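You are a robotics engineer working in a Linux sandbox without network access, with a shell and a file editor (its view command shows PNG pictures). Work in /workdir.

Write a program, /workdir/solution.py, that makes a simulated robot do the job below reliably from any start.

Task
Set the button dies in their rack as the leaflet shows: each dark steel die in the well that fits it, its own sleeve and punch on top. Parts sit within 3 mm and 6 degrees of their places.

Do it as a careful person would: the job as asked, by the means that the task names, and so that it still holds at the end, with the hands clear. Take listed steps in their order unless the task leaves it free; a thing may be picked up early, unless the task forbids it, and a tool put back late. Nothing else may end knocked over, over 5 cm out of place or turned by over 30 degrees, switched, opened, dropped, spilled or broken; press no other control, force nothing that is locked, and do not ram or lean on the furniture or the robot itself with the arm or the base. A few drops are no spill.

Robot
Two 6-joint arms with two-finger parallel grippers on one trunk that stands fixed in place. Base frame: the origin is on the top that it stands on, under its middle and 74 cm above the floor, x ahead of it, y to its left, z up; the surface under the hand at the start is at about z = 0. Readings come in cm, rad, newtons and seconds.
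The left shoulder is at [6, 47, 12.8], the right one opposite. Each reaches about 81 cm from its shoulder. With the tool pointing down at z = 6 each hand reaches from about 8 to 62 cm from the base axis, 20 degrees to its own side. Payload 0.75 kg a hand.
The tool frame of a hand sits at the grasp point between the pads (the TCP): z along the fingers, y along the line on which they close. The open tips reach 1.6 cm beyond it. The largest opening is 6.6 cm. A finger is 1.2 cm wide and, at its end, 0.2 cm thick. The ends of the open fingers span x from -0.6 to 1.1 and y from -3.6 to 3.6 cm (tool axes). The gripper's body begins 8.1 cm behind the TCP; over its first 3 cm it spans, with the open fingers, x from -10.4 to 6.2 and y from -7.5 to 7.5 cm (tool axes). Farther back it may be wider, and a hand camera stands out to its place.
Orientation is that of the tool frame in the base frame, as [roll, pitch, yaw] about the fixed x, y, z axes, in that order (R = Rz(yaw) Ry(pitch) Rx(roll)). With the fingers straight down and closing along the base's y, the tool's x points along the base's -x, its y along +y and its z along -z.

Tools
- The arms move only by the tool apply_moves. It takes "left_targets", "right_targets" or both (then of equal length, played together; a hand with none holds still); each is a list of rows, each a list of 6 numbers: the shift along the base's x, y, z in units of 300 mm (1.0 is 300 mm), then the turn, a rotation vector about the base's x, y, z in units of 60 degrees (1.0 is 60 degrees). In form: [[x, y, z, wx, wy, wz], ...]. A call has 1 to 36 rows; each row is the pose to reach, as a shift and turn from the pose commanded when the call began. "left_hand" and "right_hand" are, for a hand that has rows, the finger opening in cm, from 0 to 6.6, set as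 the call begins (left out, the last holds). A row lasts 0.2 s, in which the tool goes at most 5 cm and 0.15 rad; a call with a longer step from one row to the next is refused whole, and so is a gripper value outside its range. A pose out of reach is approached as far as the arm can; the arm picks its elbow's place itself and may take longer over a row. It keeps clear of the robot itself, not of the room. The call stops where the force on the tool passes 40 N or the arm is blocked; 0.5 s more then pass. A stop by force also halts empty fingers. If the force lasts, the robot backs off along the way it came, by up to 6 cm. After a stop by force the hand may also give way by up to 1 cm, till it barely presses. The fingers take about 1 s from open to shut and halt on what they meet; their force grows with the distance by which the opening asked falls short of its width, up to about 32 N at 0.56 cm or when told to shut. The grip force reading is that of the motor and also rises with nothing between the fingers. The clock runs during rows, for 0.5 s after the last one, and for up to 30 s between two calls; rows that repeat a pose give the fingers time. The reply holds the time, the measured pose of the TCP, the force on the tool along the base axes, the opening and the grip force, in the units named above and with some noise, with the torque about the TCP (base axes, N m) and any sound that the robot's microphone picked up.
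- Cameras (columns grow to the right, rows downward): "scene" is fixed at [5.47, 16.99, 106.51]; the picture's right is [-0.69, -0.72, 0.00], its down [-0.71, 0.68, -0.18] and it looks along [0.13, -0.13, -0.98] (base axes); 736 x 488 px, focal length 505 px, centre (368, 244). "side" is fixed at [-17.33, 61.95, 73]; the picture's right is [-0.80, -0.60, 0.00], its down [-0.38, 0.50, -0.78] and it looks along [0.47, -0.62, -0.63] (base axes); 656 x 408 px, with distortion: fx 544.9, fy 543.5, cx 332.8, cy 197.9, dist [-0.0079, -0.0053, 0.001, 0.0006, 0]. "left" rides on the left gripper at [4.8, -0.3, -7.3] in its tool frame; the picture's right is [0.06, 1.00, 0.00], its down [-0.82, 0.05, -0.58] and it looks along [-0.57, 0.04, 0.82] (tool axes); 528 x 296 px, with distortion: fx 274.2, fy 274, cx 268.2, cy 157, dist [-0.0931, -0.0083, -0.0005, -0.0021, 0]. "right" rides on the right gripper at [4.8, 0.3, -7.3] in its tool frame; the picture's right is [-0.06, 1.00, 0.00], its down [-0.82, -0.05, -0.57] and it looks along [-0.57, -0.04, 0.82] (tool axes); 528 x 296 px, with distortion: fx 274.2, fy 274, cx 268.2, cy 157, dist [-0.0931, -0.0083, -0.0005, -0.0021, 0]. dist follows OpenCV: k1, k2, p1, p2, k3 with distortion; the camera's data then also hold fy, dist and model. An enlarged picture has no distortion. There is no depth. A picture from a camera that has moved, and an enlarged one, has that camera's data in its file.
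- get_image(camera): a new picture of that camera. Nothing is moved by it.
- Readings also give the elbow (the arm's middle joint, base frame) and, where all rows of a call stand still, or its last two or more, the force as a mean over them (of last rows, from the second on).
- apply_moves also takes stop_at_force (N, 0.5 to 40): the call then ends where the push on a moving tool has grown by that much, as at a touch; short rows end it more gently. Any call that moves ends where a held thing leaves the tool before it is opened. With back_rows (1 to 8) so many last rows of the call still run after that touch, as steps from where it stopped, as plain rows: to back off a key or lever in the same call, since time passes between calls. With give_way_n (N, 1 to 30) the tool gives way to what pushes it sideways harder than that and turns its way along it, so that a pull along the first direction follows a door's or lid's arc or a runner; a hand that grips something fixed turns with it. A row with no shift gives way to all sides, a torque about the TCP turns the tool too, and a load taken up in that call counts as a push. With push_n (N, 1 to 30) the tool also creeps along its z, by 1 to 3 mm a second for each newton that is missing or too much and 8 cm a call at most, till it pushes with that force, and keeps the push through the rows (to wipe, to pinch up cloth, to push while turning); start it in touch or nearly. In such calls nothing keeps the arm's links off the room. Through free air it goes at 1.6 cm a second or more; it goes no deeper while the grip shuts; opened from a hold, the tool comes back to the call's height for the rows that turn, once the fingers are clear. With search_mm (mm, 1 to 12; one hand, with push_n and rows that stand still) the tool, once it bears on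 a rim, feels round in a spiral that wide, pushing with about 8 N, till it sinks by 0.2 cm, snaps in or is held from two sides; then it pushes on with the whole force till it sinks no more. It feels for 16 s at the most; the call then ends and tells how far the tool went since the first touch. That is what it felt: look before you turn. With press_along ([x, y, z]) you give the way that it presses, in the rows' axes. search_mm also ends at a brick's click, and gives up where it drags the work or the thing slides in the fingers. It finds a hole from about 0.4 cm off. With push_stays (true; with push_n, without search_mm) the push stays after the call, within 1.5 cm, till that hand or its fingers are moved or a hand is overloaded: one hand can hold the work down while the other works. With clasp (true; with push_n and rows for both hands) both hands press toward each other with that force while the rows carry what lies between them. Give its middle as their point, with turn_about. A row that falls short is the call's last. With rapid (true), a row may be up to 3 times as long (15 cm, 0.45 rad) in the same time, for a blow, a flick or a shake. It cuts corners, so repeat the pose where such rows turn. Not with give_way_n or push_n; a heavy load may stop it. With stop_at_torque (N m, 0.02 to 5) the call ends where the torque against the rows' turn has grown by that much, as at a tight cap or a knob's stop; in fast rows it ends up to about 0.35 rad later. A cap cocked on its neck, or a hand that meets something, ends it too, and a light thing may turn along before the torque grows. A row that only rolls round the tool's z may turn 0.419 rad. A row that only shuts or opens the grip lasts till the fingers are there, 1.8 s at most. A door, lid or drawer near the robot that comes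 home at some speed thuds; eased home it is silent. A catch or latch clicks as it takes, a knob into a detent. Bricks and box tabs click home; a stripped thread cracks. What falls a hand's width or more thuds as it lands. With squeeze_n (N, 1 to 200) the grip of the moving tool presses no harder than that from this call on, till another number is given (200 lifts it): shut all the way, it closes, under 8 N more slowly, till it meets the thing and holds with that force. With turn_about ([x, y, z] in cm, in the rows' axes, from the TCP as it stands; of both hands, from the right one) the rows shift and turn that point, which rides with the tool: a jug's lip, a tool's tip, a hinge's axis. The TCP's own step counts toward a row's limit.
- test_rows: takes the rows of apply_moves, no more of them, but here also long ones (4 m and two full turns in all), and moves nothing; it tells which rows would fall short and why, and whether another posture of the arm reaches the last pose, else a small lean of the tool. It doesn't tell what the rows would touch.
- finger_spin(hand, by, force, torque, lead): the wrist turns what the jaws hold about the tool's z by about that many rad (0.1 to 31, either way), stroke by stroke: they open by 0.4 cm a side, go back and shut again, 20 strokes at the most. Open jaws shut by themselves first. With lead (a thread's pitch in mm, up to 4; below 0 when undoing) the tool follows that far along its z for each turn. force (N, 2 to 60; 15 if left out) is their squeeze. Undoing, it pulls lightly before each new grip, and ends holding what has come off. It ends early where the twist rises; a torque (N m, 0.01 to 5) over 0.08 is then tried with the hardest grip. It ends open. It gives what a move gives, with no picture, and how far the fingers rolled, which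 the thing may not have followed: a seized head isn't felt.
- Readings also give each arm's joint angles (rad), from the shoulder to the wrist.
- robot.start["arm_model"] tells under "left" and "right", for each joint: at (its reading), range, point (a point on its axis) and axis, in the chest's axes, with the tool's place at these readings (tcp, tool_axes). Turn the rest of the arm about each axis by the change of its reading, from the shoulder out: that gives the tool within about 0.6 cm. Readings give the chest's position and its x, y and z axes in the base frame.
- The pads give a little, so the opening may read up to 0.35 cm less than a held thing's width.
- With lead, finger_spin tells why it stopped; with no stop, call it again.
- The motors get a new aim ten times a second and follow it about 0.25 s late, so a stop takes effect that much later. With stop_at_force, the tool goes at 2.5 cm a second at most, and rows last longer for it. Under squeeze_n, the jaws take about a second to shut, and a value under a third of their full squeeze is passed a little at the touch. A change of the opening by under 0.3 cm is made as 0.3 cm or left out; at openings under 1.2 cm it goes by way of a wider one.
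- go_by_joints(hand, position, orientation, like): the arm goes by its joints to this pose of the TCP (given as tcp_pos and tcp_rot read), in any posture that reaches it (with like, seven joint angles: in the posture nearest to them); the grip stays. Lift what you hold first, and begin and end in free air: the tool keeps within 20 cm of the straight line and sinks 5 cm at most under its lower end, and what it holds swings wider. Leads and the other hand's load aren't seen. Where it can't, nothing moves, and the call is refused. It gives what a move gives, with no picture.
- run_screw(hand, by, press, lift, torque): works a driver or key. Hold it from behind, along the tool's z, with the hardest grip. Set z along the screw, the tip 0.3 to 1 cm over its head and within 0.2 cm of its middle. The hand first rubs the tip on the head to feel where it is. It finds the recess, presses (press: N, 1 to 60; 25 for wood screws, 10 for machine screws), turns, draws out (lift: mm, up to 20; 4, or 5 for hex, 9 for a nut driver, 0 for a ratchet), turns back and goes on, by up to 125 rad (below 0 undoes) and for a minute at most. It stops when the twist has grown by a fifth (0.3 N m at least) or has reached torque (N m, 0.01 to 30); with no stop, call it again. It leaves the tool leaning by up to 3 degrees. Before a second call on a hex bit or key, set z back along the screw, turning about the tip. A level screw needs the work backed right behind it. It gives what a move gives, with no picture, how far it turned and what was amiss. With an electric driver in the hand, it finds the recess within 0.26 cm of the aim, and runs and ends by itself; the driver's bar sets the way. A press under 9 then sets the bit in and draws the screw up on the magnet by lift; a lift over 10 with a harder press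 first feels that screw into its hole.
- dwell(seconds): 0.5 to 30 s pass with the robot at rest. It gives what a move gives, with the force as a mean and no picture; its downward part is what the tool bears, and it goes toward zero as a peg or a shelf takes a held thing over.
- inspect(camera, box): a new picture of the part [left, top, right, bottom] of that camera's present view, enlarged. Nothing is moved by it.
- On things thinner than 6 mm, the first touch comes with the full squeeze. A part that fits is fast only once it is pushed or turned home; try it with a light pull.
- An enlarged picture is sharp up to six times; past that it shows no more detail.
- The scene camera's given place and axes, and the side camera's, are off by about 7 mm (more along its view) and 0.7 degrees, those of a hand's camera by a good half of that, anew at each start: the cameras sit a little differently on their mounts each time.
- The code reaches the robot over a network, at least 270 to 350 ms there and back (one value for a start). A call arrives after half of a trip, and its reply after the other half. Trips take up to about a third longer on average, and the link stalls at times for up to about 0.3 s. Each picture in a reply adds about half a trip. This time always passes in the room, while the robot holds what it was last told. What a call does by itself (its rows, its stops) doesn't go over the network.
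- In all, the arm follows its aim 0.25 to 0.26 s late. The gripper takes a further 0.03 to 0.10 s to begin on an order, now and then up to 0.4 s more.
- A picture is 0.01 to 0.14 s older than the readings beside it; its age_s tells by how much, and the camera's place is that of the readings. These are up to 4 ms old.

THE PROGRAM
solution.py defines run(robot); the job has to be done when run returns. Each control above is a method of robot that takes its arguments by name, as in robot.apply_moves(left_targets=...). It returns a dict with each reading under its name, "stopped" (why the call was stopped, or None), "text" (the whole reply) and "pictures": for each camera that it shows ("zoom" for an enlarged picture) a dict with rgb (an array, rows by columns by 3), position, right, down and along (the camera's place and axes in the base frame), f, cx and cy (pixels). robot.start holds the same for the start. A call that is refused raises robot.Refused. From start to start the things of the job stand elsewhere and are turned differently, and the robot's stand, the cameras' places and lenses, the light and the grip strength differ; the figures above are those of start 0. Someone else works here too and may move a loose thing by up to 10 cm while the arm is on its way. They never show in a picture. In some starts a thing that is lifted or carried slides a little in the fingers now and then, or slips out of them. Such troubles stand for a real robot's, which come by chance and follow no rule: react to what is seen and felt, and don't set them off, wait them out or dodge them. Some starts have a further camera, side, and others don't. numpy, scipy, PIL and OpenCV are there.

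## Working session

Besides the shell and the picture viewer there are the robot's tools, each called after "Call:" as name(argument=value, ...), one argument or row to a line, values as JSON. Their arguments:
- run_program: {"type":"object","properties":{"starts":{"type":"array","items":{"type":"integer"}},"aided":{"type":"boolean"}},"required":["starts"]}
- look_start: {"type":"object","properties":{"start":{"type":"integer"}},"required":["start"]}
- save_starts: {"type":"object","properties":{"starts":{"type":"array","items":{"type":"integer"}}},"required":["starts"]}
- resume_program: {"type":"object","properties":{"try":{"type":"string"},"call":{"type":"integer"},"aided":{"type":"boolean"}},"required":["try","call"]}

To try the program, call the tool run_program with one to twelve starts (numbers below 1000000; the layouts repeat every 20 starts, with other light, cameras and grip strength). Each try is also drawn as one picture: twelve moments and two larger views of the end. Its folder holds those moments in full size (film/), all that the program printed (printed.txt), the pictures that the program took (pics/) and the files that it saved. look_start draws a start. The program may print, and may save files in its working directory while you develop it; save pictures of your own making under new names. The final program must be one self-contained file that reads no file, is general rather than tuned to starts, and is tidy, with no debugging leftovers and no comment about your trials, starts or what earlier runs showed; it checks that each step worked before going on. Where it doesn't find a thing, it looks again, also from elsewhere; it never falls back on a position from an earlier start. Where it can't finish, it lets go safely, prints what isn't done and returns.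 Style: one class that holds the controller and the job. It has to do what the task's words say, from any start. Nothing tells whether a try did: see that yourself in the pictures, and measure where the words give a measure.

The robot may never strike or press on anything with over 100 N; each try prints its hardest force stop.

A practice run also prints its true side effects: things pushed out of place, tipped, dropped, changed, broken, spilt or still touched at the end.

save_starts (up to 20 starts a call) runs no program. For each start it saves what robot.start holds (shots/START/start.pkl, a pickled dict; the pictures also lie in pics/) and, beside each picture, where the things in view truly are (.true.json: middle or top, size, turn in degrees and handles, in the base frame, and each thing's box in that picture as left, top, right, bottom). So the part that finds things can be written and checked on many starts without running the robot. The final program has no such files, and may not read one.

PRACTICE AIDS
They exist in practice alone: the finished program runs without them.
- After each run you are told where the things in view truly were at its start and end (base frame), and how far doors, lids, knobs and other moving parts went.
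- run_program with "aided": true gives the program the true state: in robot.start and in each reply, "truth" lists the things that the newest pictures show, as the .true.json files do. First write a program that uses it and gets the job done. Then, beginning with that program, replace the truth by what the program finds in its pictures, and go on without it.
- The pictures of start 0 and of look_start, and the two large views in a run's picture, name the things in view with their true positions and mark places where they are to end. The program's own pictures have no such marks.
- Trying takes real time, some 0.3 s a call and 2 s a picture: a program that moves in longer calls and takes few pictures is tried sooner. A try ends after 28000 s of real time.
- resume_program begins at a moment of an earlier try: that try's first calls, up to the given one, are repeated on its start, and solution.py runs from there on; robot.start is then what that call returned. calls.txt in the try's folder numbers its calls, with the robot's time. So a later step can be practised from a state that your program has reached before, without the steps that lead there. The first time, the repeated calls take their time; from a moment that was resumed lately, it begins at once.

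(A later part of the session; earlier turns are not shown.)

Call:
run_program(
  starts=[252,118,135,140,142,144,145,147,149,151],
  aided=true,
)

```text
start 252: the program ran to its end; ended at 1143 s after 570 calls; force stops 0; side effects: none; picture: runs/022_start252/film.png
truly, at the start (base frame, cm): tiny button die middle [16.6, 16.6, 2.9], turned 10.0 degrees; tiny die sleeve middle [40.0, -16.9, 1.3], turned -90.0 degrees; tiny die punch middle [28.9, -21.7, 2.6], turned 31.0 degrees; small button die middle [36.8, -29.6, 2.9], turned 151.0 degrees; small die sleeve middle [19.1, 22.7, 2.4], turned 34.0 degrees; small die punch middle [35.1, -7.6, 2.6], turned 147.0 degrees; medium button die middle [23.8, 33.1, 2.9], turned -110.0 degrees; medium die sleeve middle [35.7, -35.7, 2.4], turned 108.0 degrees; medium die punch middle [35.8, 8.9, 2.6], turned 151.0 degrees; large button die middle [34.6, 0.4, 2.9], turned 3.0 degrees; large die sleeve middle [25.0, -28.2, 2.4], turned -90.0 degrees; large die punch middle [30.6, 36.4, 1.8], turned 3.0 degrees; giant button die middle [16.1, -16.9, 2.9], turned -149.0 degrees; giant die sleeve middle [33.0, 24.2, 2.4], turned -90.0 degrees; giant die punch middle [17.3, -30.9, 2.6], turned 77.0 degrees; die rack middle [25.0, -2.0, 2.3], turned -90.0 degrees
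truly, at the end (base frame, cm): tiny button die middle [25.6, 9.4, 3.9], turned -6.0 degrees; tiny die sleeve middle [25.6, 9.5, 5.8], turned -150.0 degrees; tiny die punch middle [25.6, 9.5, 7.1], turned 75.0 degrees; small button die middle [25.6, 4.7, 3.9], turned -150.0 degrees; small die sleeve middle [25.6, 4.8, 5.8], turned 20.0 degrees; small die punch middle [25.6, 4.8, 7.1], turned 176.0 degrees; medium button die middle [25.6, -0.4, 3.9], turned -154.0 degrees; medium die sleeve middle [25.6, -0.4, 5.8], turned -177.0 degrees; medium die punch middle [25.6, -0.4, 7.1], turned 136.0 degrees; large button die middle [25.7, -6.0, 3.9], turned -10.0 degrees; large die sleeve middle [25.6, -6.1, 5.8], turned 55.0 degrees; large die punch middle [25.6, -6.1, 7.1], turned -160.0 degrees; giant button die middle [25.6, -12.3, 3.9], turned -119.0 degrees; giant die sleeve middle [25.6, -12.2, 5.8], turned 45.0 degrees; giant die punch middle [25.6, -12.2, 7.1], turned 107.0 degrees; small t-shirt middle [28.8, -50.0, 3.2], its own corners (two of the hem, then the upper outer ends) [[19.0, -52.9, 0.6], [27.9, -54.2, 0.2], [35.9, -57.2, 0.3], [25.3, -40.6, 0.1]], the middle of its top edge [38.7, -46.5, 1.0], 23% lying open
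142 s: it caught on the rim
316 s: it slipped out of the fingers
427 s: it slipped out of the fingers
809 s: the fingers didn't close on it
854 s: it isn't where it was
All dies, sleeves and punches are in the rack.
calls 570 looks 129 real 1862 cpu 178

start 118: the program ran to its end; ended at 968 s after 475 calls; force stops 0; side effects: none; picture: runs/022_start118/film.png
truly, at the start (base frame, cm): tiny button die middle [41.8, 17.5, 2.9], turned -74.0 degrees; tiny die sleeve middle [37.5, -0.9, 2.4], turned -68.0 degrees; tiny die punch middle [38.1, -7.2, 2.6], turned 107.0 degrees; small button die middle [38.4, -26.7, 2.9], turned 86.0 degrees; small die sleeve middle [20.2, 9.9, 2.4], turned -86.0 degrees; small die punch middle [33.5, -21.8, 2.6], turned -33.0 degrees; medium button die middle [40.5, 23.7, 2.9], turned 165.0 degrees; medium die sleeve middle [21.3, -32.9, 2.4], turned 107.0 degrees; medium die punch middle [21.4, 19.7, 2.6], turned 141.0 degrees; large button die middle [38.9, 11.2, 2.9], turned -90.0 degrees; large die sleeve middle [21.0, -23.6, 2.4], turned 128.0 degrees; large die punch middle [36.9, 33.4, 2.6], turned -157.0 degrees; giant button die middle [21.4, 2.9, 2.9], turned -76.0 degrees; giant die sleeve middle [20.3, 29.1, 2.4], turned -76.0 degrees; giant die punch middle [30.3, -34.9, 2.6], turned -70.0 degrees; die rack middle [30.0, -2.0, 2.3], turned -90.0 degrees
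truly, at the end (base frame, cm): tiny button die middle [30.6, 9.4, 3.9], turned -74.0 degrees; tiny die sleeve middle [30.6, 9.3, 5.8], turned 22.0 degrees; tiny die punch middle [30.6, 9.4, 7.1], turned 8.0 degrees; small button die middle [30.6, 4.7, 3.9], turned 146.0 degrees; small die sleeve middle [30.6, 4.7, 5.8], turned 173.0 degrees; small die punch middle [30.5, 4.7, 7.1], turned 11.0 degrees; medium button die middle [30.6, -0.5, 3.9], turned 105.0 degrees; medium die sleeve middle [30.6, -0.5, 5.8], turned 165.0 degrees; medium die punch middle [30.6, -0.4, 7.1], turned 111.0 degrees; large button die middle [30.6, -6.1, 3.9], turned -149.0 degrees; large die sleeve middle [30.6, -6.1, 5.8], turned 173.0 degrees; large die punch middle [30.6, -6.1, 7.1], turned 129.0 degrees; giant button die middle [30.6, -12.3, 3.9], turned 0.0 degrees; giant die sleeve middle [30.5, -12.3, 5.8], turned -1.0 degrees; giant die punch middle [30.5, -12.3, 7.1], turned 96.0 degrees; small t-shirt middle [33.8, -50.0, 3.2], its own corners (two of the hem, then the upper outer ends) [[24.0, -52.9, 0.6], [32.9, -54.2, 0.2], [40.9, -57.2, 0.3], [30.3, -40.6, 0.1]], the middle of its top edge [43.7, -46.5, 1.0], 23% lying open
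162 s: it caught on the rim
182 s: it caught on the rim
353 s: it slipped out of the fingers
737 s: it isn't where it was
All dies, sleeves and punches are in the rack.
calls 475 looks 115 real 1577 cpu 133

start 135: the program ran to its end; ended at 2051 s after 865 calls; force stops 0; side effects: none; picture: runs/022_start135/film.png
truly, at the start (base frame, cm): tiny button die middle [47.0, 13.9, 2.9], turned 29.0 degrees; tiny die sleeve middle [46.7, 8.2, 2.4], turned 97.0 degrees; tiny die punch middle [46.0, -4.5, 2.6], turned -50.0 degrees; small button die middle [43.6, -14.4, 2.9], turned -36.0 degrees; small die sleeve middle [30.5, 40.0, 2.4], turned -177.0 degrees; small die punch middle [43.2, 3.2, 2.6], turned -89.0 degrees; medium button die middle [25.5, 37.6, 2.9], turned -14.0 degrees; medium die sleeve middle [38.9, -24.2, 2.4], turned -54.0 degrees; medium die punch middle [27.2, 8.1, 2.6], turned -169.0 degrees; large button die middle [27.7, 29.6, 2.9], turned -105.0 degrees; large die sleeve middle [26.2, -22.4, 2.4], turned 33.0 degrees; large die punch middle [46.8, 30.9, 2.6], turned -106.0 degrees; giant button die middle [28.1, -13.6, 2.9], turned 121.0 degrees; giant die sleeve middle [38.3, 34.1, 2.4], turned -12.0 degrees; giant die punch middle [50.1, -25.2, 2.0], turned -94.0 degrees; die rack middle [35.0, 8.0, 2.3], turned -90.0 degrees
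truly, at the end (base frame, cm): tiny button die middle [35.6, 19.4, 3.9], turned 13.0 degrees; tiny die sleeve middle [35.6, 19.4, 5.8], turned 98.0 degrees; tiny die punch middle [46.0, -4.5, 2.6], turned -50.0 degrees; small button die middle [35.6, 14.7, 3.9], turned -51.0 degrees; small die sleeve middle [35.6, 14.7, 5.8], turned 107.0 degrees; small die punch middle [43.8, 2.8, 2.6], turned -90.0 degrees; medium button die middle [35.7, 9.5, 3.9], turned -89.0 degrees; medium die sleeve middle [45.0, 10.5, 2.4], turned 56.0 degrees; medium die punch middle [27.2, 8.1, 2.6], turned -169.0 degrees; large button die middle [35.7, 3.9, 3.9], turned -149.0 degrees; large die sleeve middle [35.7, 3.9, 5.8], turned 77.0 degrees; large die punch middle [35.7, 3.9, 7.1], turned -121.0 degrees; giant button die middle [35.6, -2.3, 3.9], turned 151.0 degrees; giant die sleeve middle [35.6, 9.5, 4.6], turned -51.0 degrees; giant die punch middle [50.1, -25.2, 2.0], turned -94.0 degrees; small t-shirt middle [38.8, -40.0, 3.2], its own corners (two of the hem, then the upper outer ends) [[29.0, -42.9, 0.6], [37.9, -44.2, 0.2], [45.9, -47.3, 0.3], [35.3, -30.6, 0.1]], the middle of its top edge [48.7, -36.5, 1.0], 23% lying open
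caught on the rim
1569 s: it caught on the rim
1579 s: it caught on the rim
1596 s: it caught on the rim
1608 s: it slipped out of the fingers
1710 s: it caught on the rim
1722 s: it caught on the rim
1735 s: it caught on the rim
1770 s: it caught on the rim
1783 s: it caught on the rim
1795 s: it caught on the rim
1866 s: the arm fell short
1866 s: there is no clear way for the hand
1866 s: there is no clear way for the hand
1866 s: there is no clear way for the hand
1866 s: there is no clear way for the hand
1866 s: there is no clear way for the hand
1866 s: there is no clear way for the hand
1866 s: there is no clear way for the hand
1866 s: there is no clear way for the hand
1866 s: there is no clear way for the hand
1866 s: there is no clear way for the hand
1866 s: there is no clear way for the hand
1866 s: there is no clear way for the hand
1866 s: there is no clear way for the hand
1866 s: there is no clear way for the hand
1866 s: there is no clear way for the hand
1866 s: there is no clear way for the hand
1866 s: there is no clear way for the hand
1866 s: there is no clear way for the hand
1866 s: there is no clear way for the hand
1866 s: there is no clear way for the hand
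1866 s: there is no clear way for the hand
1866 s: there is no clear way for the hand
1866 s: there is no clear way for the hand
1866 s: there is no clear way for the hand
1866 s: there is no clear way for the hand
1866 s: there is no clear way for the hand
1866 s: there is no clear way for the hand
1866 s: there is no clear way for the hand
1866 s: there is no clear way for the hand
1866 s: there is no clear way for the hand
1866 s: there is no clear way for the hand
1866 s: there is no clear way for the hand
1866 s: there is no clear way for the hand
1866 s: there is no clear way for the hand
1866 s: there is no clear way for the hand
1866 s: there is no clear way for the hand
1866 s: there is no clear way for the hand
1866 s: there is no clear way for the hand
1866 s: there is no clear way for the hand
1866 s: there is no clear way for the hand
1866 s: there is no clear way for the hand
1866 s: there is no clear way for the hand
1866 s: there is no clear way for the hand
1866 s: there is no clear way for the hand
1866 s: there is no clear way for the hand
1866 s: there is no clear way for the hand
1866 s: there is no clear way for the hand
Not in the rack: medium sleeve, giant sleeve, tiny punch, small punch, medium punch, giant punch
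calls 865 looks 229 real 3309 cpu 733

start 140: the program ran to its end; ended at 1126 s after 537 calls; force stops 0; side effects: none; picture: runs/022_start140/film.png
truly, at the start (base frame, cm): tiny button die middle [28.2, 15.7, 2.9], turned 60.0 degrees; tiny die sleeve middle [21.0, -1.6, 2.4], turned -63.0 degrees; tiny die punch middle [41.9, -23.5, 2.6], turned 84.0 degrees; small button die middle [31.0, -29.9, 2.9], turned -74.0 degrees; small die sleeve middle [27.7, 28.6, 2.4], turned 61.0 degrees; small die punch middle [37.3, -22.3, 2.6], turned -116.0 degrees; medium button die middle [21.2, 29.1, 2.9], turned -15.0 degrees; medium die sleeve middle [31.8, -35.5, 2.4], turned -69.0 degrees; medium die punch middle [41.9, 15.0, 2.6], turned -105.0 degrees; large button die middle [22.3, 16.8, 2.9], turned -168.0 degrees; large die sleeve middle [22.9, -27.8, 2.4], turned 113.0 degrees; large die punch middle [37.1, 38.0, 1.8], turned 176.0 degrees; giant button die middle [30.0, -21.4, 2.9], turned -90.0 degrees; giant die sleeve middle [34.2, 22.2, 2.4], turned -15.0 degrees; giant die punch middle [20.7, -19.7, 2.6], turned 87.0 degrees; die rack middle [30.0, -2.0, 2.3], turned -90.0 degrees
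truly, at the end (base frame, cm): tiny button die middle [30.6, 9.4, 3.9], turned 29.0 degrees; tiny die sleeve middle [30.5, 9.4, 5.8], turned -108.0 degrees; tiny die punch middle [30.6, 9.4, 7.1], turned -20.0 degrees; small button die middle [30.6, 4.8, 3.9], turned -46.0 degrees; small die sleeve middle [30.5, 4.8, 5.8], turned 14.0 degrees; small die punch middle [30.5, 4.8, 7.1], turned -57.0 degrees; medium button die middle [30.5, -0.4, 3.9], turned -61.0 degrees; medium die sleeve middle [30.5, -0.4, 5.8], turned 125.0 degrees; medium die punch middle [30.5, -0.4, 7.1], turned -105.0 degrees; large button die middle [30.6, -6.1, 3.9], turned 161.0 degrees; large die sleeve middle [30.5, -6.1, 5.8], turned 92.0 degrees; large die punch middle [30.5, -6.1, 7.1], turned -116.0 degrees; giant button die middle [30.6, -12.2, 3.9], turned -47.0 degrees; giant die sleeve middle [30.5, -12.2, 5.8], turned 57.0 degrees; giant die punch middle [30.5, -12.2, 7.1], turned 117.0 degrees; small t-shirt middle [33.8, -50.0, 3.2], its own corners (two of the hem, then the upper outer ends) [[24.0, -52.9, 0.6], [32.9, -54.2, 0.2], [40.9, -57.2, 0.3], [30.3, -40.6, 0.1]], the middle of its top edge [43.7, -46.5, 1.0], 23% lying open
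298 s: it slipped out of the fingers
508 s: it slipped out of the fingers
582 s: it slipped out of the fingers
886 s: it isn't where it was
926 s: it isn't where it was
974 s: it isn't where it was
1031 s: it isn't where it was
All dies, sleeves and punches are in the rack.
calls 537 looks 117 real 1857 cpu 197

start 142: the program ran to its end; ended at 1230 s after 576 calls; force stops 0; side effects: none; picture: runs/022_start142/film.png
truly, at the start (base frame, cm): tiny button die middle [42.0, 17.3, 2.9], turned -116.0 degrees; tiny die sleeve middle [22.1, 11.6, 2.4], turned 27.0 degrees; tiny die punch middle [25.1, -18.5, 2.6], turned 110.0 degrees; small button die middle [45.9, -29.5, 1.5], turned 93.0 degrees; small die sleeve middle [21.0, 41.6, 1.6], turned -5.0 degrees; small die punch middle [21.1, 16.9, 2.6], turned 45.0 degrees; medium button die middle [27.8, 34.7, 2.9], turned -52.0 degrees; medium die sleeve middle [33.4, -29.6, 2.4], turned 136.0 degrees; medium die punch middle [39.4, -6.4, 2.6], turned 69.0 degrees; large button die middle [41.9, 5.3, 2.9], turned 96.0 degrees; large die sleeve middle [20.2, -5.1, 2.4], turned -98.0 degrees; large die punch middle [33.9, 36.0, 2.6], turned -74.0 degrees; giant button die middle [31.4, -16.0, 2.9], turned 81.0 degrees; giant die sleeve middle [22.4, 25.8, 2.4], turned -35.0 degrees; giant die punch middle [20.1, -27.5, 2.6], turned 84.0 degrees; die rack middle [30.0, 3.0, 2.3], turned -90.0 degrees
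truly, at the end (base frame, cm): tiny button die middle [30.6, 14.3, 3.9], turned -130.0 degrees; tiny die sleeve middle [30.6, 14.3, 5.8], turned -33.0 degrees; tiny die punch middle [30.5, 14.3, 7.1], turned 94.0 degrees; small button die middle [30.6, 9.7, 3.9], turned 112.0 degrees; small die sleeve middle [30.6, 9.6, 5.8], turned -168.0 degrees; small die punch middle [30.5, 9.7, 7.1], turned 14.0 degrees; medium button die middle [30.5, 4.6, 3.9], turned -113.0 degrees; medium die sleeve middle [30.5, 4.5, 5.8], turned -61.0 degrees; medium die punch middle [30.5, 4.5, 7.1], turned 113.0 degrees; large button die middle [30.6, -1.1, 3.9], turned -163.0 degrees; large die sleeve middle [30.5, -1.1, 5.8], turned -112.0 degrees; large die punch middle [30.5, -1.1, 7.1], turned -150.0 degrees; giant button die middle [30.6, -7.2, 3.9], turned 110.0 degrees; giant die sleeve middle [30.5, -7.2, 5.8], turned -67.0 degrees; giant die punch middle [30.5, -7.2, 7.1], turned 128.0 degrees; small t-shirt middle [33.8, -45.0, 3.2], its own corners (two of the hem, then the upper outer ends) [[24.0, -47.9, 0.6], [32.9, -49.2, 0.2], [40.9, -52.2, 0.3], [30.3, -35.6, 0.1]], the middle of its top edge [43.7, -41.5, 1.0], 23% lying open
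83 s: it caught on the rim
148 s: it slipped out of the fingers
617 s: it slipped out of the fingers
792 s: it isn't where it was
835 s: it isn't where it was
868 s: no hand can get at it
883 s: it isn't where it was
925 s: it isn't where it was
969 s: it isn't where it was
All dies, sleeves and punches are in the rack.
calls 576 looks 126 real 1977 cpu 284

start 144: the program ran to its end; ended at 930 s after 454 calls; force stops 0; side effects: none; picture: runs/022_start144/film.png
truly, at the start (base frame, cm): tiny button die middle [35.3, 6.9, 2.9], turned -32.0 degrees; tiny die sleeve middle [36.7, -14.0, 2.4], turned -95.0 degrees; tiny die punch middle [39.0, -6.6, 1.1], turned 100.0 degrees; small button die middle [33.4, -32.0, 2.9], turned -113.0 degrees; small die sleeve middle [22.0, 31.8, 2.4], turned -112.0 degrees; small die punch middle [28.1, 16.6, 2.6], turned 32.0 degrees; medium button die middle [16.5, 25.5, 2.9], turned 1.0 degrees; medium die sleeve middle [34.6, -25.1, 2.4], turned 6.0 degrees; medium die punch middle [35.1, 14.1, 2.6], turned -88.0 degrees; large button die middle [36.8, 0.9, 2.9], turned -172.0 degrees; large die sleeve middle [16.0, -10.4, 2.4], turned -35.0 degrees; large die punch middle [34.7, 37.4, 1.8], turned -160.0 degrees; giant button die middle [20.8, -21.5, 2.9], turned -173.0 degrees; giant die sleeve middle [27.6, 23.4, 2.4], turned -25.0 degrees; giant die punch middle [19.0, -30.2, 2.6], turned -37.0 degrees; button die leaflet middle [51.2, -3.6, 13.3], turned -88.0 degrees
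truly, at the end (base frame, cm): tiny button die middle [25.7, 9.4, 3.9], turned -51.0 degrees; tiny die sleeve middle [25.7, 9.4, 5.8], turned -79.0 degrees; tiny die punch middle [25.6, 9.4, 7.1], turned -161.0 degrees; small button die middle [25.6, 4.7, 3.9], turned -53.0 degrees; small die sleeve middle [25.6, 4.7, 5.8], turned -157.0 degrees; small die punch middle [25.6, 4.8, 7.1], turned 2.0 degrees; medium button die middle [25.6, -0.5, 3.9], turned -29.0 degrees; medium die sleeve middle [25.5, -0.5, 5.8], turned 66.0 degrees; medium die punch middle [25.5, -0.4, 7.1], turned -102.0 degrees; large button die middle [25.6, -6.1, 3.9], turned -172.0 degrees; large die sleeve middle [25.6, -6.0, 5.8], turned 42.0 degrees; large die punch middle [25.6, -6.0, 7.1], turned -158.0 degrees; giant button die middle [25.6, -12.2, 3.9], turned -143.0 degrees; giant die sleeve middle [25.6, -12.2, 5.8], turned -25.0 degrees; giant die punch middle [25.5, -12.2, 7.1], turned -6.0 degrees; small t-shirt middle [28.8, -50.0, 3.2], its own corners (two of the hem, then the upper outer ends) [[19.0, -52.9, 0.6], [27.9, -54.2, 0.2], [35.9, -57.2, 0.3], [25.3, -40.6, 0.1]], the middle of its top edge [38.7, -46.5, 1.0], 23% lying open
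96 s: it caught on the rim
107 s: it caught on the rim
249 s: it slipped out of the fingers
422 s: it slipped out of the fingers
All dies, sleeves and punches are in the rack.
calls 454 looks 107 real 1559 cpu 140

start 145: the program ran to its end; ended at 961 s after 494 calls; force stops 0; side effects: none; picture: runs/022_start145/film.png
truly, at the start (base frame, cm): tiny button die middle [44.4, 10.2, 2.9], turned -167.0 degrees; tiny die sleeve middle [26.0, 2.2, 2.4], turned 71.0 degrees; tiny die punch middle [46.9, -9.2, 2.6], turned 31.0 degrees; small button die middle [44.7, -32.8, 2.9], turned 101.0 degrees; small die sleeve middle [44.7, 17.9, 2.4], turned 28.0 degrees; small die punch middle [37.8, -27.2, 2.6], turned 112.0 degrees; medium button die middle [38.3, 19.8, 2.9], turned 164.0 degrees; medium die sleeve middle [25.6, -31.2, 2.4], turned -91.0 degrees; medium die punch middle [26.8, -7.6, 2.6], turned -40.0 degrees; large button die middle [44.7, 2.9, 2.9], turned -174.0 degrees; large die sleeve middle [29.0, -40.1, 2.4], turned -26.0 degrees; large die punch middle [47.5, 32.2, 1.8], turned 178.0 degrees; giant button die middle [32.0, -27.7, 2.9], turned -100.0 degrees; giant die sleeve middle [27.7, 15.7, 2.4], turned -97.0 degrees; giant die punch middle [47.2, -39.6, 2.6], turned -149.0 degrees; die rack middle [35.0, -7.0, 2.3], turned -90.0 degrees
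truly, at the end (base frame, cm): tiny button die middle [35.5, 4.4, 3.9], turned 180.0 degrees; tiny die sleeve middle [35.5, 4.4, 5.8], turned 26.0 degrees; tiny die punch middle [46.9, -9.2, 2.6], turned 31.0 degrees; small button die middle [35.6, -0.3, 3.9], turned -170.0 degrees; small die sleeve middle [35.6, -0.3, 5.8], turned -16.0 degrees; small die punch middle [37.8, -27.2, 2.6], turned 112.0 degrees; medium button die middle [35.5, -5.4, 3.9], turned 120.0 degrees; medium die sleeve middle [35.6, -5.4, 5.8], turned 87.0 degrees; medium die punch middle [26.8, -7.6, 2.6], turned -40.0 degrees; large button die middle [35.6, -11.0, 3.9], turned 157.0 degrees; large die sleeve middle [35.6, -11.0, 5.8], turned 94.0 degrees; large die punch middle [25.5, 0.1, 2.6], turned -160.0 degrees; giant button die middle [35.6, -17.2, 3.9], turned -40.0 degrees; giant die sleeve middle [35.6, -17.2, 5.8], turned -10.0 degrees; giant die punch middle [35.5, -17.2, 7.1], turned -29.0 degrees; small t-shirt middle [38.8, -55.0, 3.2], its own corners (two of the hem, then the upper outer ends) [[29.0, -57.9, 0.6], [37.9, -59.2, 0.2], [45.9, -62.3, 0.3], [35.3, -45.6, 0.1]], the middle of its top edge [48.7, -51.5, 1.0], 23% lying open

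961 s: there is no clear way for the hand
961 s: there is no clear way for the hand
961 s: there is no clear way for the hand
961 s: there is no clear way for the hand
961 s: there is no clear way for the hand
961 s: there is no clear way for the hand
961 s: there is no clear way for the hand
961 s: there is no clear way for the hand
961 s: there is no clear way for the hand
961 s: there is no clear way for the hand
961 s: there is no clear way for the hand
961 s: there is no clear way for the hand
961 s: there is no clear way for the hand
961 s: there is no clear way for the hand
961 s: there is no clear way for the hand
961 s: there is no clear way for the hand
961 s: there is no clear way for the hand
961 s: there is no clear way for the hand
961 s: there is no clear way for the hand
961 s: there is no clear way for the hand
961 s: there is no clear way for the hand
961 s: there is no clear way for the hand
961 s: there is no clear way for the hand
961 s: there is no clear way for the hand
961 s: there is no clear way for the hand
961 s: there is no clear way for the hand
961 s: there is no clear way for the hand
961 s: there is no clear way for the hand
961 s: there is no clear way for the hand
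961 s: there is no clear way for the hand
961 s: there is no clear way for the hand
961 s: there is no clear way for the hand
961 s: there is no clear way for the hand
961 s: there is no clear way for the hand
961 s: there is no clear way for the hand
961 s: there is no clear way for the hand
961 s: there is no clear way for the hand
961 s: there is no clear way for the hand
961 s: there is no clear way for the hand
961 s: there is no clear way for the hand
961 s: there is no clear way for the hand
961 s: there is no clear way for the hand
961 s: there is no clear way for the hand
961 s: there is no clear way for the hand
961 s: there is no clear way for the hand
961 s: there is no clear way for the hand
961 s: there is no clear way for the hand
961 s: there is no clear way for the hand
961 s: there is no clear way for the hand
961 s: there is no clear way for the hand
961 s: there is no clear way for the hand
961 s: there is no clear way for the hand
961 s: there is no clear way for the hand
961 s: there is no clear way for the hand
961 s: there is no clear way for the hand
961 s: there is no clear way for the hand
961 s: there is no clear way for the hand
Not in the rack: tiny punch, small punch, medium punch, large punch
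calls 494 looks 98 real 1648 cpu 229

start 147: the program ran to its end; ended at 1736 s after 617 calls; force stops 0; side effects: none; picture: runs/022_start147/film.png
truly, at the start (base frame, cm): tiny button die middle [25.7, 18.5, 2.9], turned 148.0 degrees; tiny die sleeve middle [32.6, 8.8, 2.4], turned 34.0 degrees; tiny die punch middle [17.8, -19.7, 2.6], turned -160.0 degrees; small button die middle [34.5, -27.0, 2.9], turned 178.0 degrees; small die sleeve middle [13.7, 36.3, 1.6], turned 2.0 degrees; small die punch middle [35.4, -12.4, 2.6], turned -173.0 degrees; medium button die middle [23.8, 36.8, 1.8], turned 176.0 degrees; medium die sleeve middle [17.5, -29.2, 2.4], turned 45.0 degrees; medium die punch middle [17.1, 8.6, 2.6], turned 2.0 degrees; large button die middle [34.3, -2.0, 2.9], turned -90.0 degrees; large die sleeve middle [23.5, -36.2, 2.4], turned 90.0 degrees; large die punch middle [16.3, 23.0, 2.6], turned -132.0 degrees; giant button die middle [25.0, -21.4, 2.9], turned -90.0 degrees; giant die sleeve middle [35.6, 21.7, 2.4], turned -123.0 degrees; giant die punch middle [33.0, -35.0, 2.6], turned -90.0 degrees; die rack middle [25.0, -2.0, 2.3], turned -90.0 degrees
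truly, at the end (base frame, cm): tiny button die middle [25.6, 9.4, 3.9], turned 116.0 degrees; tiny die sleeve middle [25.6, 9.4, 5.8], turned -44.0 degrees; tiny die punch middle [25.6, 9.5, 7.1], turned -134.0 degrees; small button die middle [25.6, 4.8, 3.9], turned -123.0 degrees; small die sleeve middle [13.7, 36.3, 1.6], turned 2.0 degrees; small die punch middle [35.4, -12.4, 2.6], turned -173.0 degrees; medium button die middle [25.6, -0.4, 3.9], turned -103.0 degrees; medium die sleeve middle [25.5, -0.4, 5.8], turned 100.0 degrees; medium die punch middle [25.5, -0.4, 7.1], turned 103.0 degrees; large button die middle [25.5, -6.0, 3.9], turned 179.0 degrees; large die sleeve middle [25.5, -6.0, 5.8], turned -105.0 degrees; large die punch middle [25.5, -6.0, 7.1], turned -163.0 degrees; giant button die middle [25.6, -12.2, 3.9], turned -61.0 degrees; giant die sleeve middle [25.5, -12.2, 5.8], turned 131.0 degrees; giant die punch middle [25.5, -12.2, 7.1], turned -16.0 degrees; small t-shirt middle [28.8, -50.0, 3.2], its own corners (two of the hem, then the upper outer ends) [[19.0, -52.9, 0.6], [27.9, -54.2, 0.2], [35.9, -57.2, 0.3], [25.3, -40.6, 0.1]], the middle of its top edge [38.7, -46.5, 1.0], 23% lying open
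384 s: it isn't where it was
561 s: it isn't where it was
726 s: it isn't where it was
963 s: it isn't where it was
1153 s: it isn't where it was
1307 s: it isn't to be seen
1372 s: it slipped out of the fingers
1509 s: it slipped out of the fingers
Not in the rack: small sleeve, small punch
calls 617 looks 155 real 2518 cpu 412

start 149: the program ran to its end; ended at 1021 s after 494 calls; force stops 0; side effects: none; picture: runs/022_start149/film.png
truly, at the start (base frame, cm): tiny button die middle [22.8, 13.4, 2.9], turned -174.0 degrees; tiny die sleeve middle [38.7, 1.4, 2.4], turned -102.0 degrees; tiny die punch middle [44.1, 4.9, 1.1], turned -35.0 degrees; small button die middle [29.3, -36.5, 2.9], turned -17.0 degrees; small die sleeve middle [27.9, 33.6, 2.4], turned 125.0 degrees; small die punch middle [22.9, -17.0, 2.6], turned -8.0 degrees; medium button die middle [21.2, 32.9, 2.9], turned -148.0 degrees; medium die sleeve middle [24.4, -27.6, 2.4], turned 168.0 degrees; medium die punch middle [31.7, 18.3, 2.6], turned 146.0 degrees; large button die middle [40.3, -10.1, 2.9], turned -21.0 degrees; large die sleeve middle [30.0, -28.2, 2.4], turned -90.0 degrees; large die punch middle [29.4, 24.7, 2.6], turned -38.0 degrees; giant button die middle [30.0, -21.4, 2.9], turned -90.0 degrees; giant die sleeve middle [41.1, 27.8, 2.4], turned 86.0 degrees; giant die punch middle [38.1, -29.4, 2.6], turned -126.0 degrees; die rack middle [30.0, -2.0, 2.3], turned -90.0 degrees
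truly, at the end (base frame, cm): tiny button die middle [30.6, 9.3, 3.9], turned 140.0 degrees; tiny die sleeve middle [30.6, 9.3, 5.8], turned -177.0 degrees; tiny die punch middle [30.6, 9.3, 7.1], turned 124.0 degrees; small button die middle [30.5, 4.7, 3.9], turned 147.0 degrees; small die sleeve middle [30.6, 4.8, 5.8], turned 64.0 degrees; small die punch middle [30.6, 4.8, 7.1], turned 37.0 degrees; medium button die middle [30.6, -0.4, 3.9], turned 152.0 degrees; medium die sleeve middle [30.6, -0.5, 5.8], turned -147.0 degrees; medium die punch middle [30.6, -0.5, 7.1], turned 100.0 degrees; large button die middle [30.5, -6.0, 3.9], turned -7.0 degrees; large die sleeve middle [30.5, -6.0, 5.8], turned -30.0 degrees; large die punch middle [30.5, -6.1, 7.1], turned -99.0 degrees; giant button die middle [30.5, -12.2, 3.9], turned -63.0 degrees; giant die sleeve middle [30.5, -12.2, 5.8], turned -167.0 degrees; giant die punch middle [30.5, -12.3, 7.1], turned -66.0 degrees; small t-shirt middle [33.8, -50.0, 3.2], its own corners (two of the hem, then the upper outer ends) [[24.0, -52.9, 0.6], [32.9, -54.2, 0.2], [40.9, -57.2, 0.3], [30.3, -40.6, 0.1]], the middle of its top edge [43.7, -46.5, 1.0], 23% lying open
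290 s: it caught on the rim
502 s: it slipped out of the fingers
All dies, sleeves and punches are in the rack.
calls 494 looks 116 real 1675 cpu 144

start 151: the program ran to its end; ended at 1778 s after 755 calls; force stops 0; side effects: none; picture: runs/022_start151/film.png
truly, at the start (base frame, cm): tiny button die middle [46.7, 21.9, 2.9], turned 8.0 degrees; tiny die sleeve middle [43.6, 2.4, 2.4], turned 175.0 degrees; tiny die punch middle [28.1, -2.4, 2.6], turned -13.0 degrees; small button die middle [27.2, -19.1, 2.9], turned -58.0 degrees; small die sleeve middle [25.6, 24.5, 2.4], turned -114.0 degrees; small die punch middle [27.1, -6.9, 2.6], turned -109.0 degrees; medium button die middle [30.1, 32.6, 2.9], turned -116.0 degrees; medium die sleeve middle [42.0, -19.4, 2.4], turned -176.0 degrees; medium die punch middle [49.1, 16.6, 1.6], turned -134.0 degrees; large button die middle [44.3, 8.0, 2.9], turned -90.0 degrees; large die sleeve middle [35.0, -18.2, 2.4], turned -90.0 degrees; large die punch middle [29.5, 40.5, 2.6], turned -26.0 degrees; giant button die middle [35.0, -11.4, 2.9], turned -90.0 degrees; giant die sleeve middle [45.9, 38.1, 2.4], turned 42.0 degrees; giant die punch middle [43.0, -25.0, 2.6], turned -90.0 degrees; die rack middle [35.0, 8.0, 2.3], turned -90.0 degrees
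truly, at the end (base frame, cm): tiny button die middle [35.6, 19.3, 3.9], turned 8.0 degrees; tiny die sleeve middle [35.6, 19.3, 5.8], turned 115.0 degrees; tiny die punch middle [35.6, 19.2, 7.1], turned 108.0 degrees; small button die middle [27.2, -19.1, 2.9], turned -58.0 degrees; small die sleeve middle [25.6, 24.5, 2.4], turned -114.0 degrees; small die punch middle [27.1, -6.9, 2.6], turned -109.0 degrees; medium button die middle [35.5, 9.6, 3.9], turned -176.0 degrees; medium die sleeve middle [35.5, 9.5, 5.8], turned 127.0 degrees; medium die punch middle [35.5, 9.5, 7.1], turned 83.0 degrees; large button die middle [35.6, 3.9, 3.9], turned -120.0 degrees; large die sleeve middle [35.6, 3.9, 5.8], turned -45.0 degrees; large die punch middle [35.7, 3.9, 7.1], turned -101.0 degrees; giant button die middle [35.6, -2.3, 3.9], turned -45.0 degrees; giant die sleeve middle [35.5, -2.3, 5.8], turned -33.0 degrees; giant die punch middle [35.5, -2.3, 7.1], turned -29.0 degrees; small t-shirt middle [38.8, -40.0, 3.2], its own corners (two of the hem, then the upper outer ends) [[29.0, -42.9, 0.6], [37.9, -44.2, 0.2], [45.9, -47.3, 0.3], [35.3, -30.6, 0.1]], the middle of its top edge [48.7, -36.5, 1.0], 23% lying open
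134 s: it caught on the rim
288 s: it isn't where it was
342 s: it isn't where it was
394 s: it isn't where it was
480 s: it isn't where it was
591 s: it isn't where it was
665 s: it isn't where it was
719 s: it isn't where it was
791 s: it isn't where it was
860 s: it isn't where it was
920 s: it isn't where it was
1200 s: it slipped out of the fingers
1312 s: it slipped out of the fingers
1376 s: it doesn't come into line with its seat
1403 s: it slipped out of the fingers
1502 s: it slipped out of the fingers
1571 s: it slipped out of the fingers
Not in the rack: small die, small sleeve, small punch
calls 755 looks 149 real 2797 cpu 483
```

```bash
cd /workdir; for r in 145 135; do f=runs/022_start$r/trace.txt; n=$(grep -n "no clear way" $f | head -1 | cut -d: -f1); sed -n "$((n-13)),$((n+1))p" $f | cut -c1-170; grep -c "no clear" $f; echo; done
```

```text
 465  894.1   travel r [ 22 -61  27] err [ 0.07 -0.5  -0.14] tilt 0
 466  899.1   travel l [47.14 33.32  8.17] err [0.15 0.21 0.41] tilt 17
 467  899.1   recognise large punch s0.71 e6.9 [46.96 33.54  1.86] 90 true[47.5 32.2  1.8]/90
 467  899.1   note large punch s0.71 [46.96 33.54  1.86] 90   true[47.5 32.2  1.8]/90
 467  899.1 STEP large punch 3 [46.96 33.54  1.86] 90 true[47.5 32.2  1.8]/90 real 1468
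 468  908.2   travel l [47.08 38.17  5.06] err [-0.21  0.1  -0.26] tilt 55
 473  914.3   fingers 0.0 3.6 33.3 [46.89 34.99  2.75]
 474  915.7 STEP large punch 4 [46.96 33.54  1.86] 90 true[47.6 34.4  4.6]/90 real 1484
 475  915.7    held s0.76 [-0.09  0.02  1.62] sl35.3 true[47.6 34.4  4.7]/90
 476  926.1   travel l [24.35  1.27  6.47] err [ 0.06 -0.4   0.69] tilt 35
 477  926.1    held s0.67 [-0.14 -0.01  1.68] sl35.1 true[25.5 -0.1  5.5]/2
 480  931.2   fingers 5.3 5.31 0.0 [24.51  1.14  4.3 ]
 481  932.9 STEP large punch 5 [25.1   1.69  2.6 ] 0 true[25.5  0.1  2.6]/0 real 1507
 481  932.9   !! RuntimeError('there is no clear way for the hand') true[25.5  0.1  2.6]/0
 482  935.0 STEP large punch 6 [25.1   1.69  2.6 ] 0 true[25.5  0.1  2.6]/0 real 1509
91

 783 1837.8     run [ 0.13 -0.07 -0.  ]
 784 1839.8     run [-0.03  0.01 -0.09]
 785 1839.8   off [ 0.03 -0.08  0.62] tilt 0.7 rack s0.83 held s0.88 [0.35 0.01 1.8 ] sl-0.8 true[35.7  3.8  9.1]/0
 786 1842.4   sink 1.82 [-0.03  0.07  0.22] [0.9, -1.1, -0.5]
 787 1842.4   off [-0.01 -0.01 -0.94] tilt 0.9 rack s0.82 held s0.95 [0.34 0.01 1.79] sl-0.7 true[35.7  3.9  7.4]/0
 788 1844.3   fingers 4.9 4.91 0.1 [37.48  4.55  9.03]
 790 1845.9   note large punch s0.80 [37.49  4.84  7.07] 0 [ 0.   -0.01  0.02] SEATED true[35.7  3.9  7.1]/0
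 790 1845.9 STEP small punch 1 [45.08  4.12  2.69] 0 true[43.2  3.2  2.6]/0 real 2929
 791 1852.9   travel l [44.74  4.21  8.44] err [ 0.18 -0.03  0.46] tilt 0
 798 1861.3   fingers 0.0 2.57 22.3 [44.81  4.05  4.45]
 799 1862.8 STEP small punch 2 [45.08  4.12  2.69] 0 true[43.3  2.8  6.5]/2 real 2946
 801 1866.3   !! RuntimeError('the arm fell short') true[43.5  2.6  8.6]/2
 801 1866.3 STEP small punch 3 [45.08  4.12  2.69] 0 true[43.5  2.6  8.6]/2 real 2950
 801 1866.3   !! RuntimeError('there is no clear way for the hand') true[43.5  2.6  8.6]/2
 801 1866.3 STEP small punch 4 [45.08  4.12  2.69] 0 true[43.5  2.6  8.6]/2 real 2952
46
```

```bash
cd /workdir; for r in 147 151 140 142; do echo == $r; grep -E "HIDE|survey|recognise|STEP|!!" runs/022_start$r/trace.txt | awk -v r=$r '/HIDE/{print; split($0,a," "); s=a[4]; k=($6=="[" ? "" : $6); if(k=="die")k="die"; next} {print}' | grep -E "HIDE|survey|recognise|!!|STEP.*(None|\] [1-9][0-9]+ true)" | cut -c1-140 | head -$([ $r = 147 -o $r = 151 ] && echo 26 || echo 1); done
```

```text
== 147
   0    0.0 STEP tiny die 1 None None true[25.7 18.5  2.9]/0 real 0
  12    8.2   HIDE small die sleeve [14.14 35.33  1.6 ]
  12    8.2   survey 2 [25.44 -2.97  3.4 ] missing ['small sleeve'] seated 0
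  38   87.4 STEP medium die 1 [24.69 35.85  1.87] 90 true[23.8 36.8  1.8]/90 real 273
  40   92.9   recognise medium die s0.76 e9.2 [23.94 35.83  1.85] 91 true[23.8 36.8  1.8]/90
  40   92.9 STEP medium die 2 [23.94 35.83  1.85] 91 true[23.8 36.8  1.8]/90 real 286
  47  112.6 STEP medium die 3 [23.94 35.83  1.85] 91 true[24.4 38.6  4.9]/90 real 304
 136  273.6 STEP small sleeve 1 None None true[13.7 36.3  1.6]/90 real 531
 148  282.4   survey 2 [25.43 -2.95  3.4 ] missing ['small sleeve'] seated 5
 161  350.3 STEP small sleeve 2 [14.36 35.43  1.5 ] 92 true[13.7 36.3  1.6]/90 real 641
 164  363.6   recognise small sleeve s0.85 e21.9 [14.39 35.35  1.58] 90 true[13.7 36.3  1.6]/90
 168  383.7   recognise small sleeve s0.78 e10.8 [14.46 35.34  1.73] 92 true[13.7 36.3  1.6]/90
 168  383.7   !! RuntimeError("it isn't where it was") true[13.7 36.3  1.6]/90
 168  383.7 STEP small sleeve 3 None None true[13.7 36.3  1.6]/90 real 685
 180  398.8   survey 2 [25.43 -2.95  3.4 ] missing ['small sleeve'] seated 5
 214  553.1   recognise small sleeve s0.00 e0.0 [63.47 34.03  1.2 ] 0 true[13.7 36.3  1.6]/90
 216  561.4   recognise small sleeve s0.52 e10.3 [67.97 34.46  0.53] 0 true[13.7 36.3  1.6]/90
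 216  561.4   !! RuntimeError("it isn't where it was") true[13.7 36.3  1.6]/90
 216  561.4 STEP small sleeve 6 None None true[13.7 36.3  1.6]/90 real 923
 227  569.6   survey 1 [25.43 -2.95  3.4 ] missing ['small sleeve'] seated 5
 243  649.5 STEP small sleeve 7 [36.58 17.88  3.3 ] 24 true[13.7 36.3  1.6]/90 real 1044
 246  662.9   recognise small sleeve s0.44 e7.7 [36.15 20.26  3.69] 28 true[13.7 36.3  1.6]/90
 248  670.2   recognise small sleeve s0.49 e7.1 [35.7  20.51  3.55] 21 true[13.7 36.3  1.6]/90
 248  670.2 STEP small sleeve 8 [35.7  20.51  3.55] 21 true[13.7 36.3  1.6]/90 real 1071
 255  688.8 STEP small sleeve 9 [35.7  20.51  3.55] 21 true[13.7 36.3  1.6]/90 real 1094
 264  710.6 STEP small sleeve 10 [35.7  20.51  3.55] 21 true[13.7 36.3  1.6]/90 real 1130
== 151
   0    0.0 STEP tiny die 1 None None true[46.7 21.9  2.9]/0 real 0
  15    8.5   HIDE small button die [ 27.15 -20.86   2.9 ]
  15    8.5   survey 2 [34.95  6.24  3.4 ] missing ['giant sleeve'] seated 0
  65  134.4   !! RuntimeError('it caught on the rim') true[35.7  9.5  4.9]/0
 139  266.5 STEP small die 1 [ 47.17 -39.62   1.7 ] 87 true[ 27.2 -19.1   2.9]/0 real 594
 141  273.1   recognise small die s0.37 e0.8 [ 47.44 -38.79   1.3 ] 171 true[ 27.2 -19.1   2.9]/0
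 144  287.6   recognise small die s0.29 e0.4 [ 48.04 -38.38   1.68] 84 true[ 27.2 -19.1   2.9]/0
 144  287.6   !! RuntimeError("it isn't where it was") true[ 27.2 -19.1   2.9]/0
 144  287.6 STEP small die 2 None None true[ 27.2 -19.1   2.9]/0 real 629
 158  301.1   survey 2 [34.97  6.23  3.4 ] missing ['giant sleeve'] seated 4
 158  301.1 STEP small die 3 [15.78 64.74  1.75] 86 true[ 27.2 -19.1   2.9]/0 real 699
 160  328.9   recognise small die s0.00 e0.0 [15.78 64.74  1.75] 0 true[ 27.2 -19.1   2.9]/0
 162  342.0   recognise small die s0.43 e0.4 [16.37 66.82  3.62] 60 true[ 27.2 -19.1   2.9]/0
 162  342.0   !! RuntimeError("it isn't where it was") true[ 27.2 -19.1   2.9]/0
 162  342.0 STEP small die 4 None None true[ 27.2 -19.1   2.9]/0 real 751
 176  354.7   survey 2 [34.97  6.23  3.4 ] missing ['giant sleeve'] seated 4
 176  354.7 STEP small die 5 [12.81 63.81  1.79] 82 true[ 27.2 -19.1   2.9]/0 real 809
 178  380.6   recognise small die s0.00 e0.0 [12.81 63.81  1.79] 0 true[ 27.2 -19.1   2.9]/0
 180  393.6   recognise small die s0.00 e0.0 [12.81 63.81  1.79] 0 true[ 27.2 -19.1   2.9]/0
 180  393.6   !! RuntimeError("it isn't where it was") true[ 27.2 -19.1   2.9]/0
 180  393.6 STEP small die 6 None None true[ 27.2 -19.1   2.9]/0 real 847
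 195  407.6   survey 1 [34.97  6.23  3.4 ] missing ['small die', 'giant sleeve'] seated 4
 197  429.7 STEP small die 7 [45.75 27.37  2.85] 88 true[ 27.2 -19.1   2.9]/0 real 905
 199  437.2   recognise small die s0.37 e0.4 [46.47 23.93  3.46] 85 true[ 27.2 -19.1   2.9]/0
 201  447.9   recognise small die s0.51 e3.2 [48.79 26.49  1.84] 50 true[ 27.2 -19.1   2.9]/0
 201  447.9 STEP small die 8 [48.79 26.49  1.84] 50 true[ 27.2 -19.1   2.9]/0 real 938
== 140
   0    0.0 STEP tiny die 1 None None true[28.2 15.7  2.9]/0 real 0
== 142
   0    0.0 STEP tiny die 1 None None true[42.  17.3  2.9]/0 real 0
```

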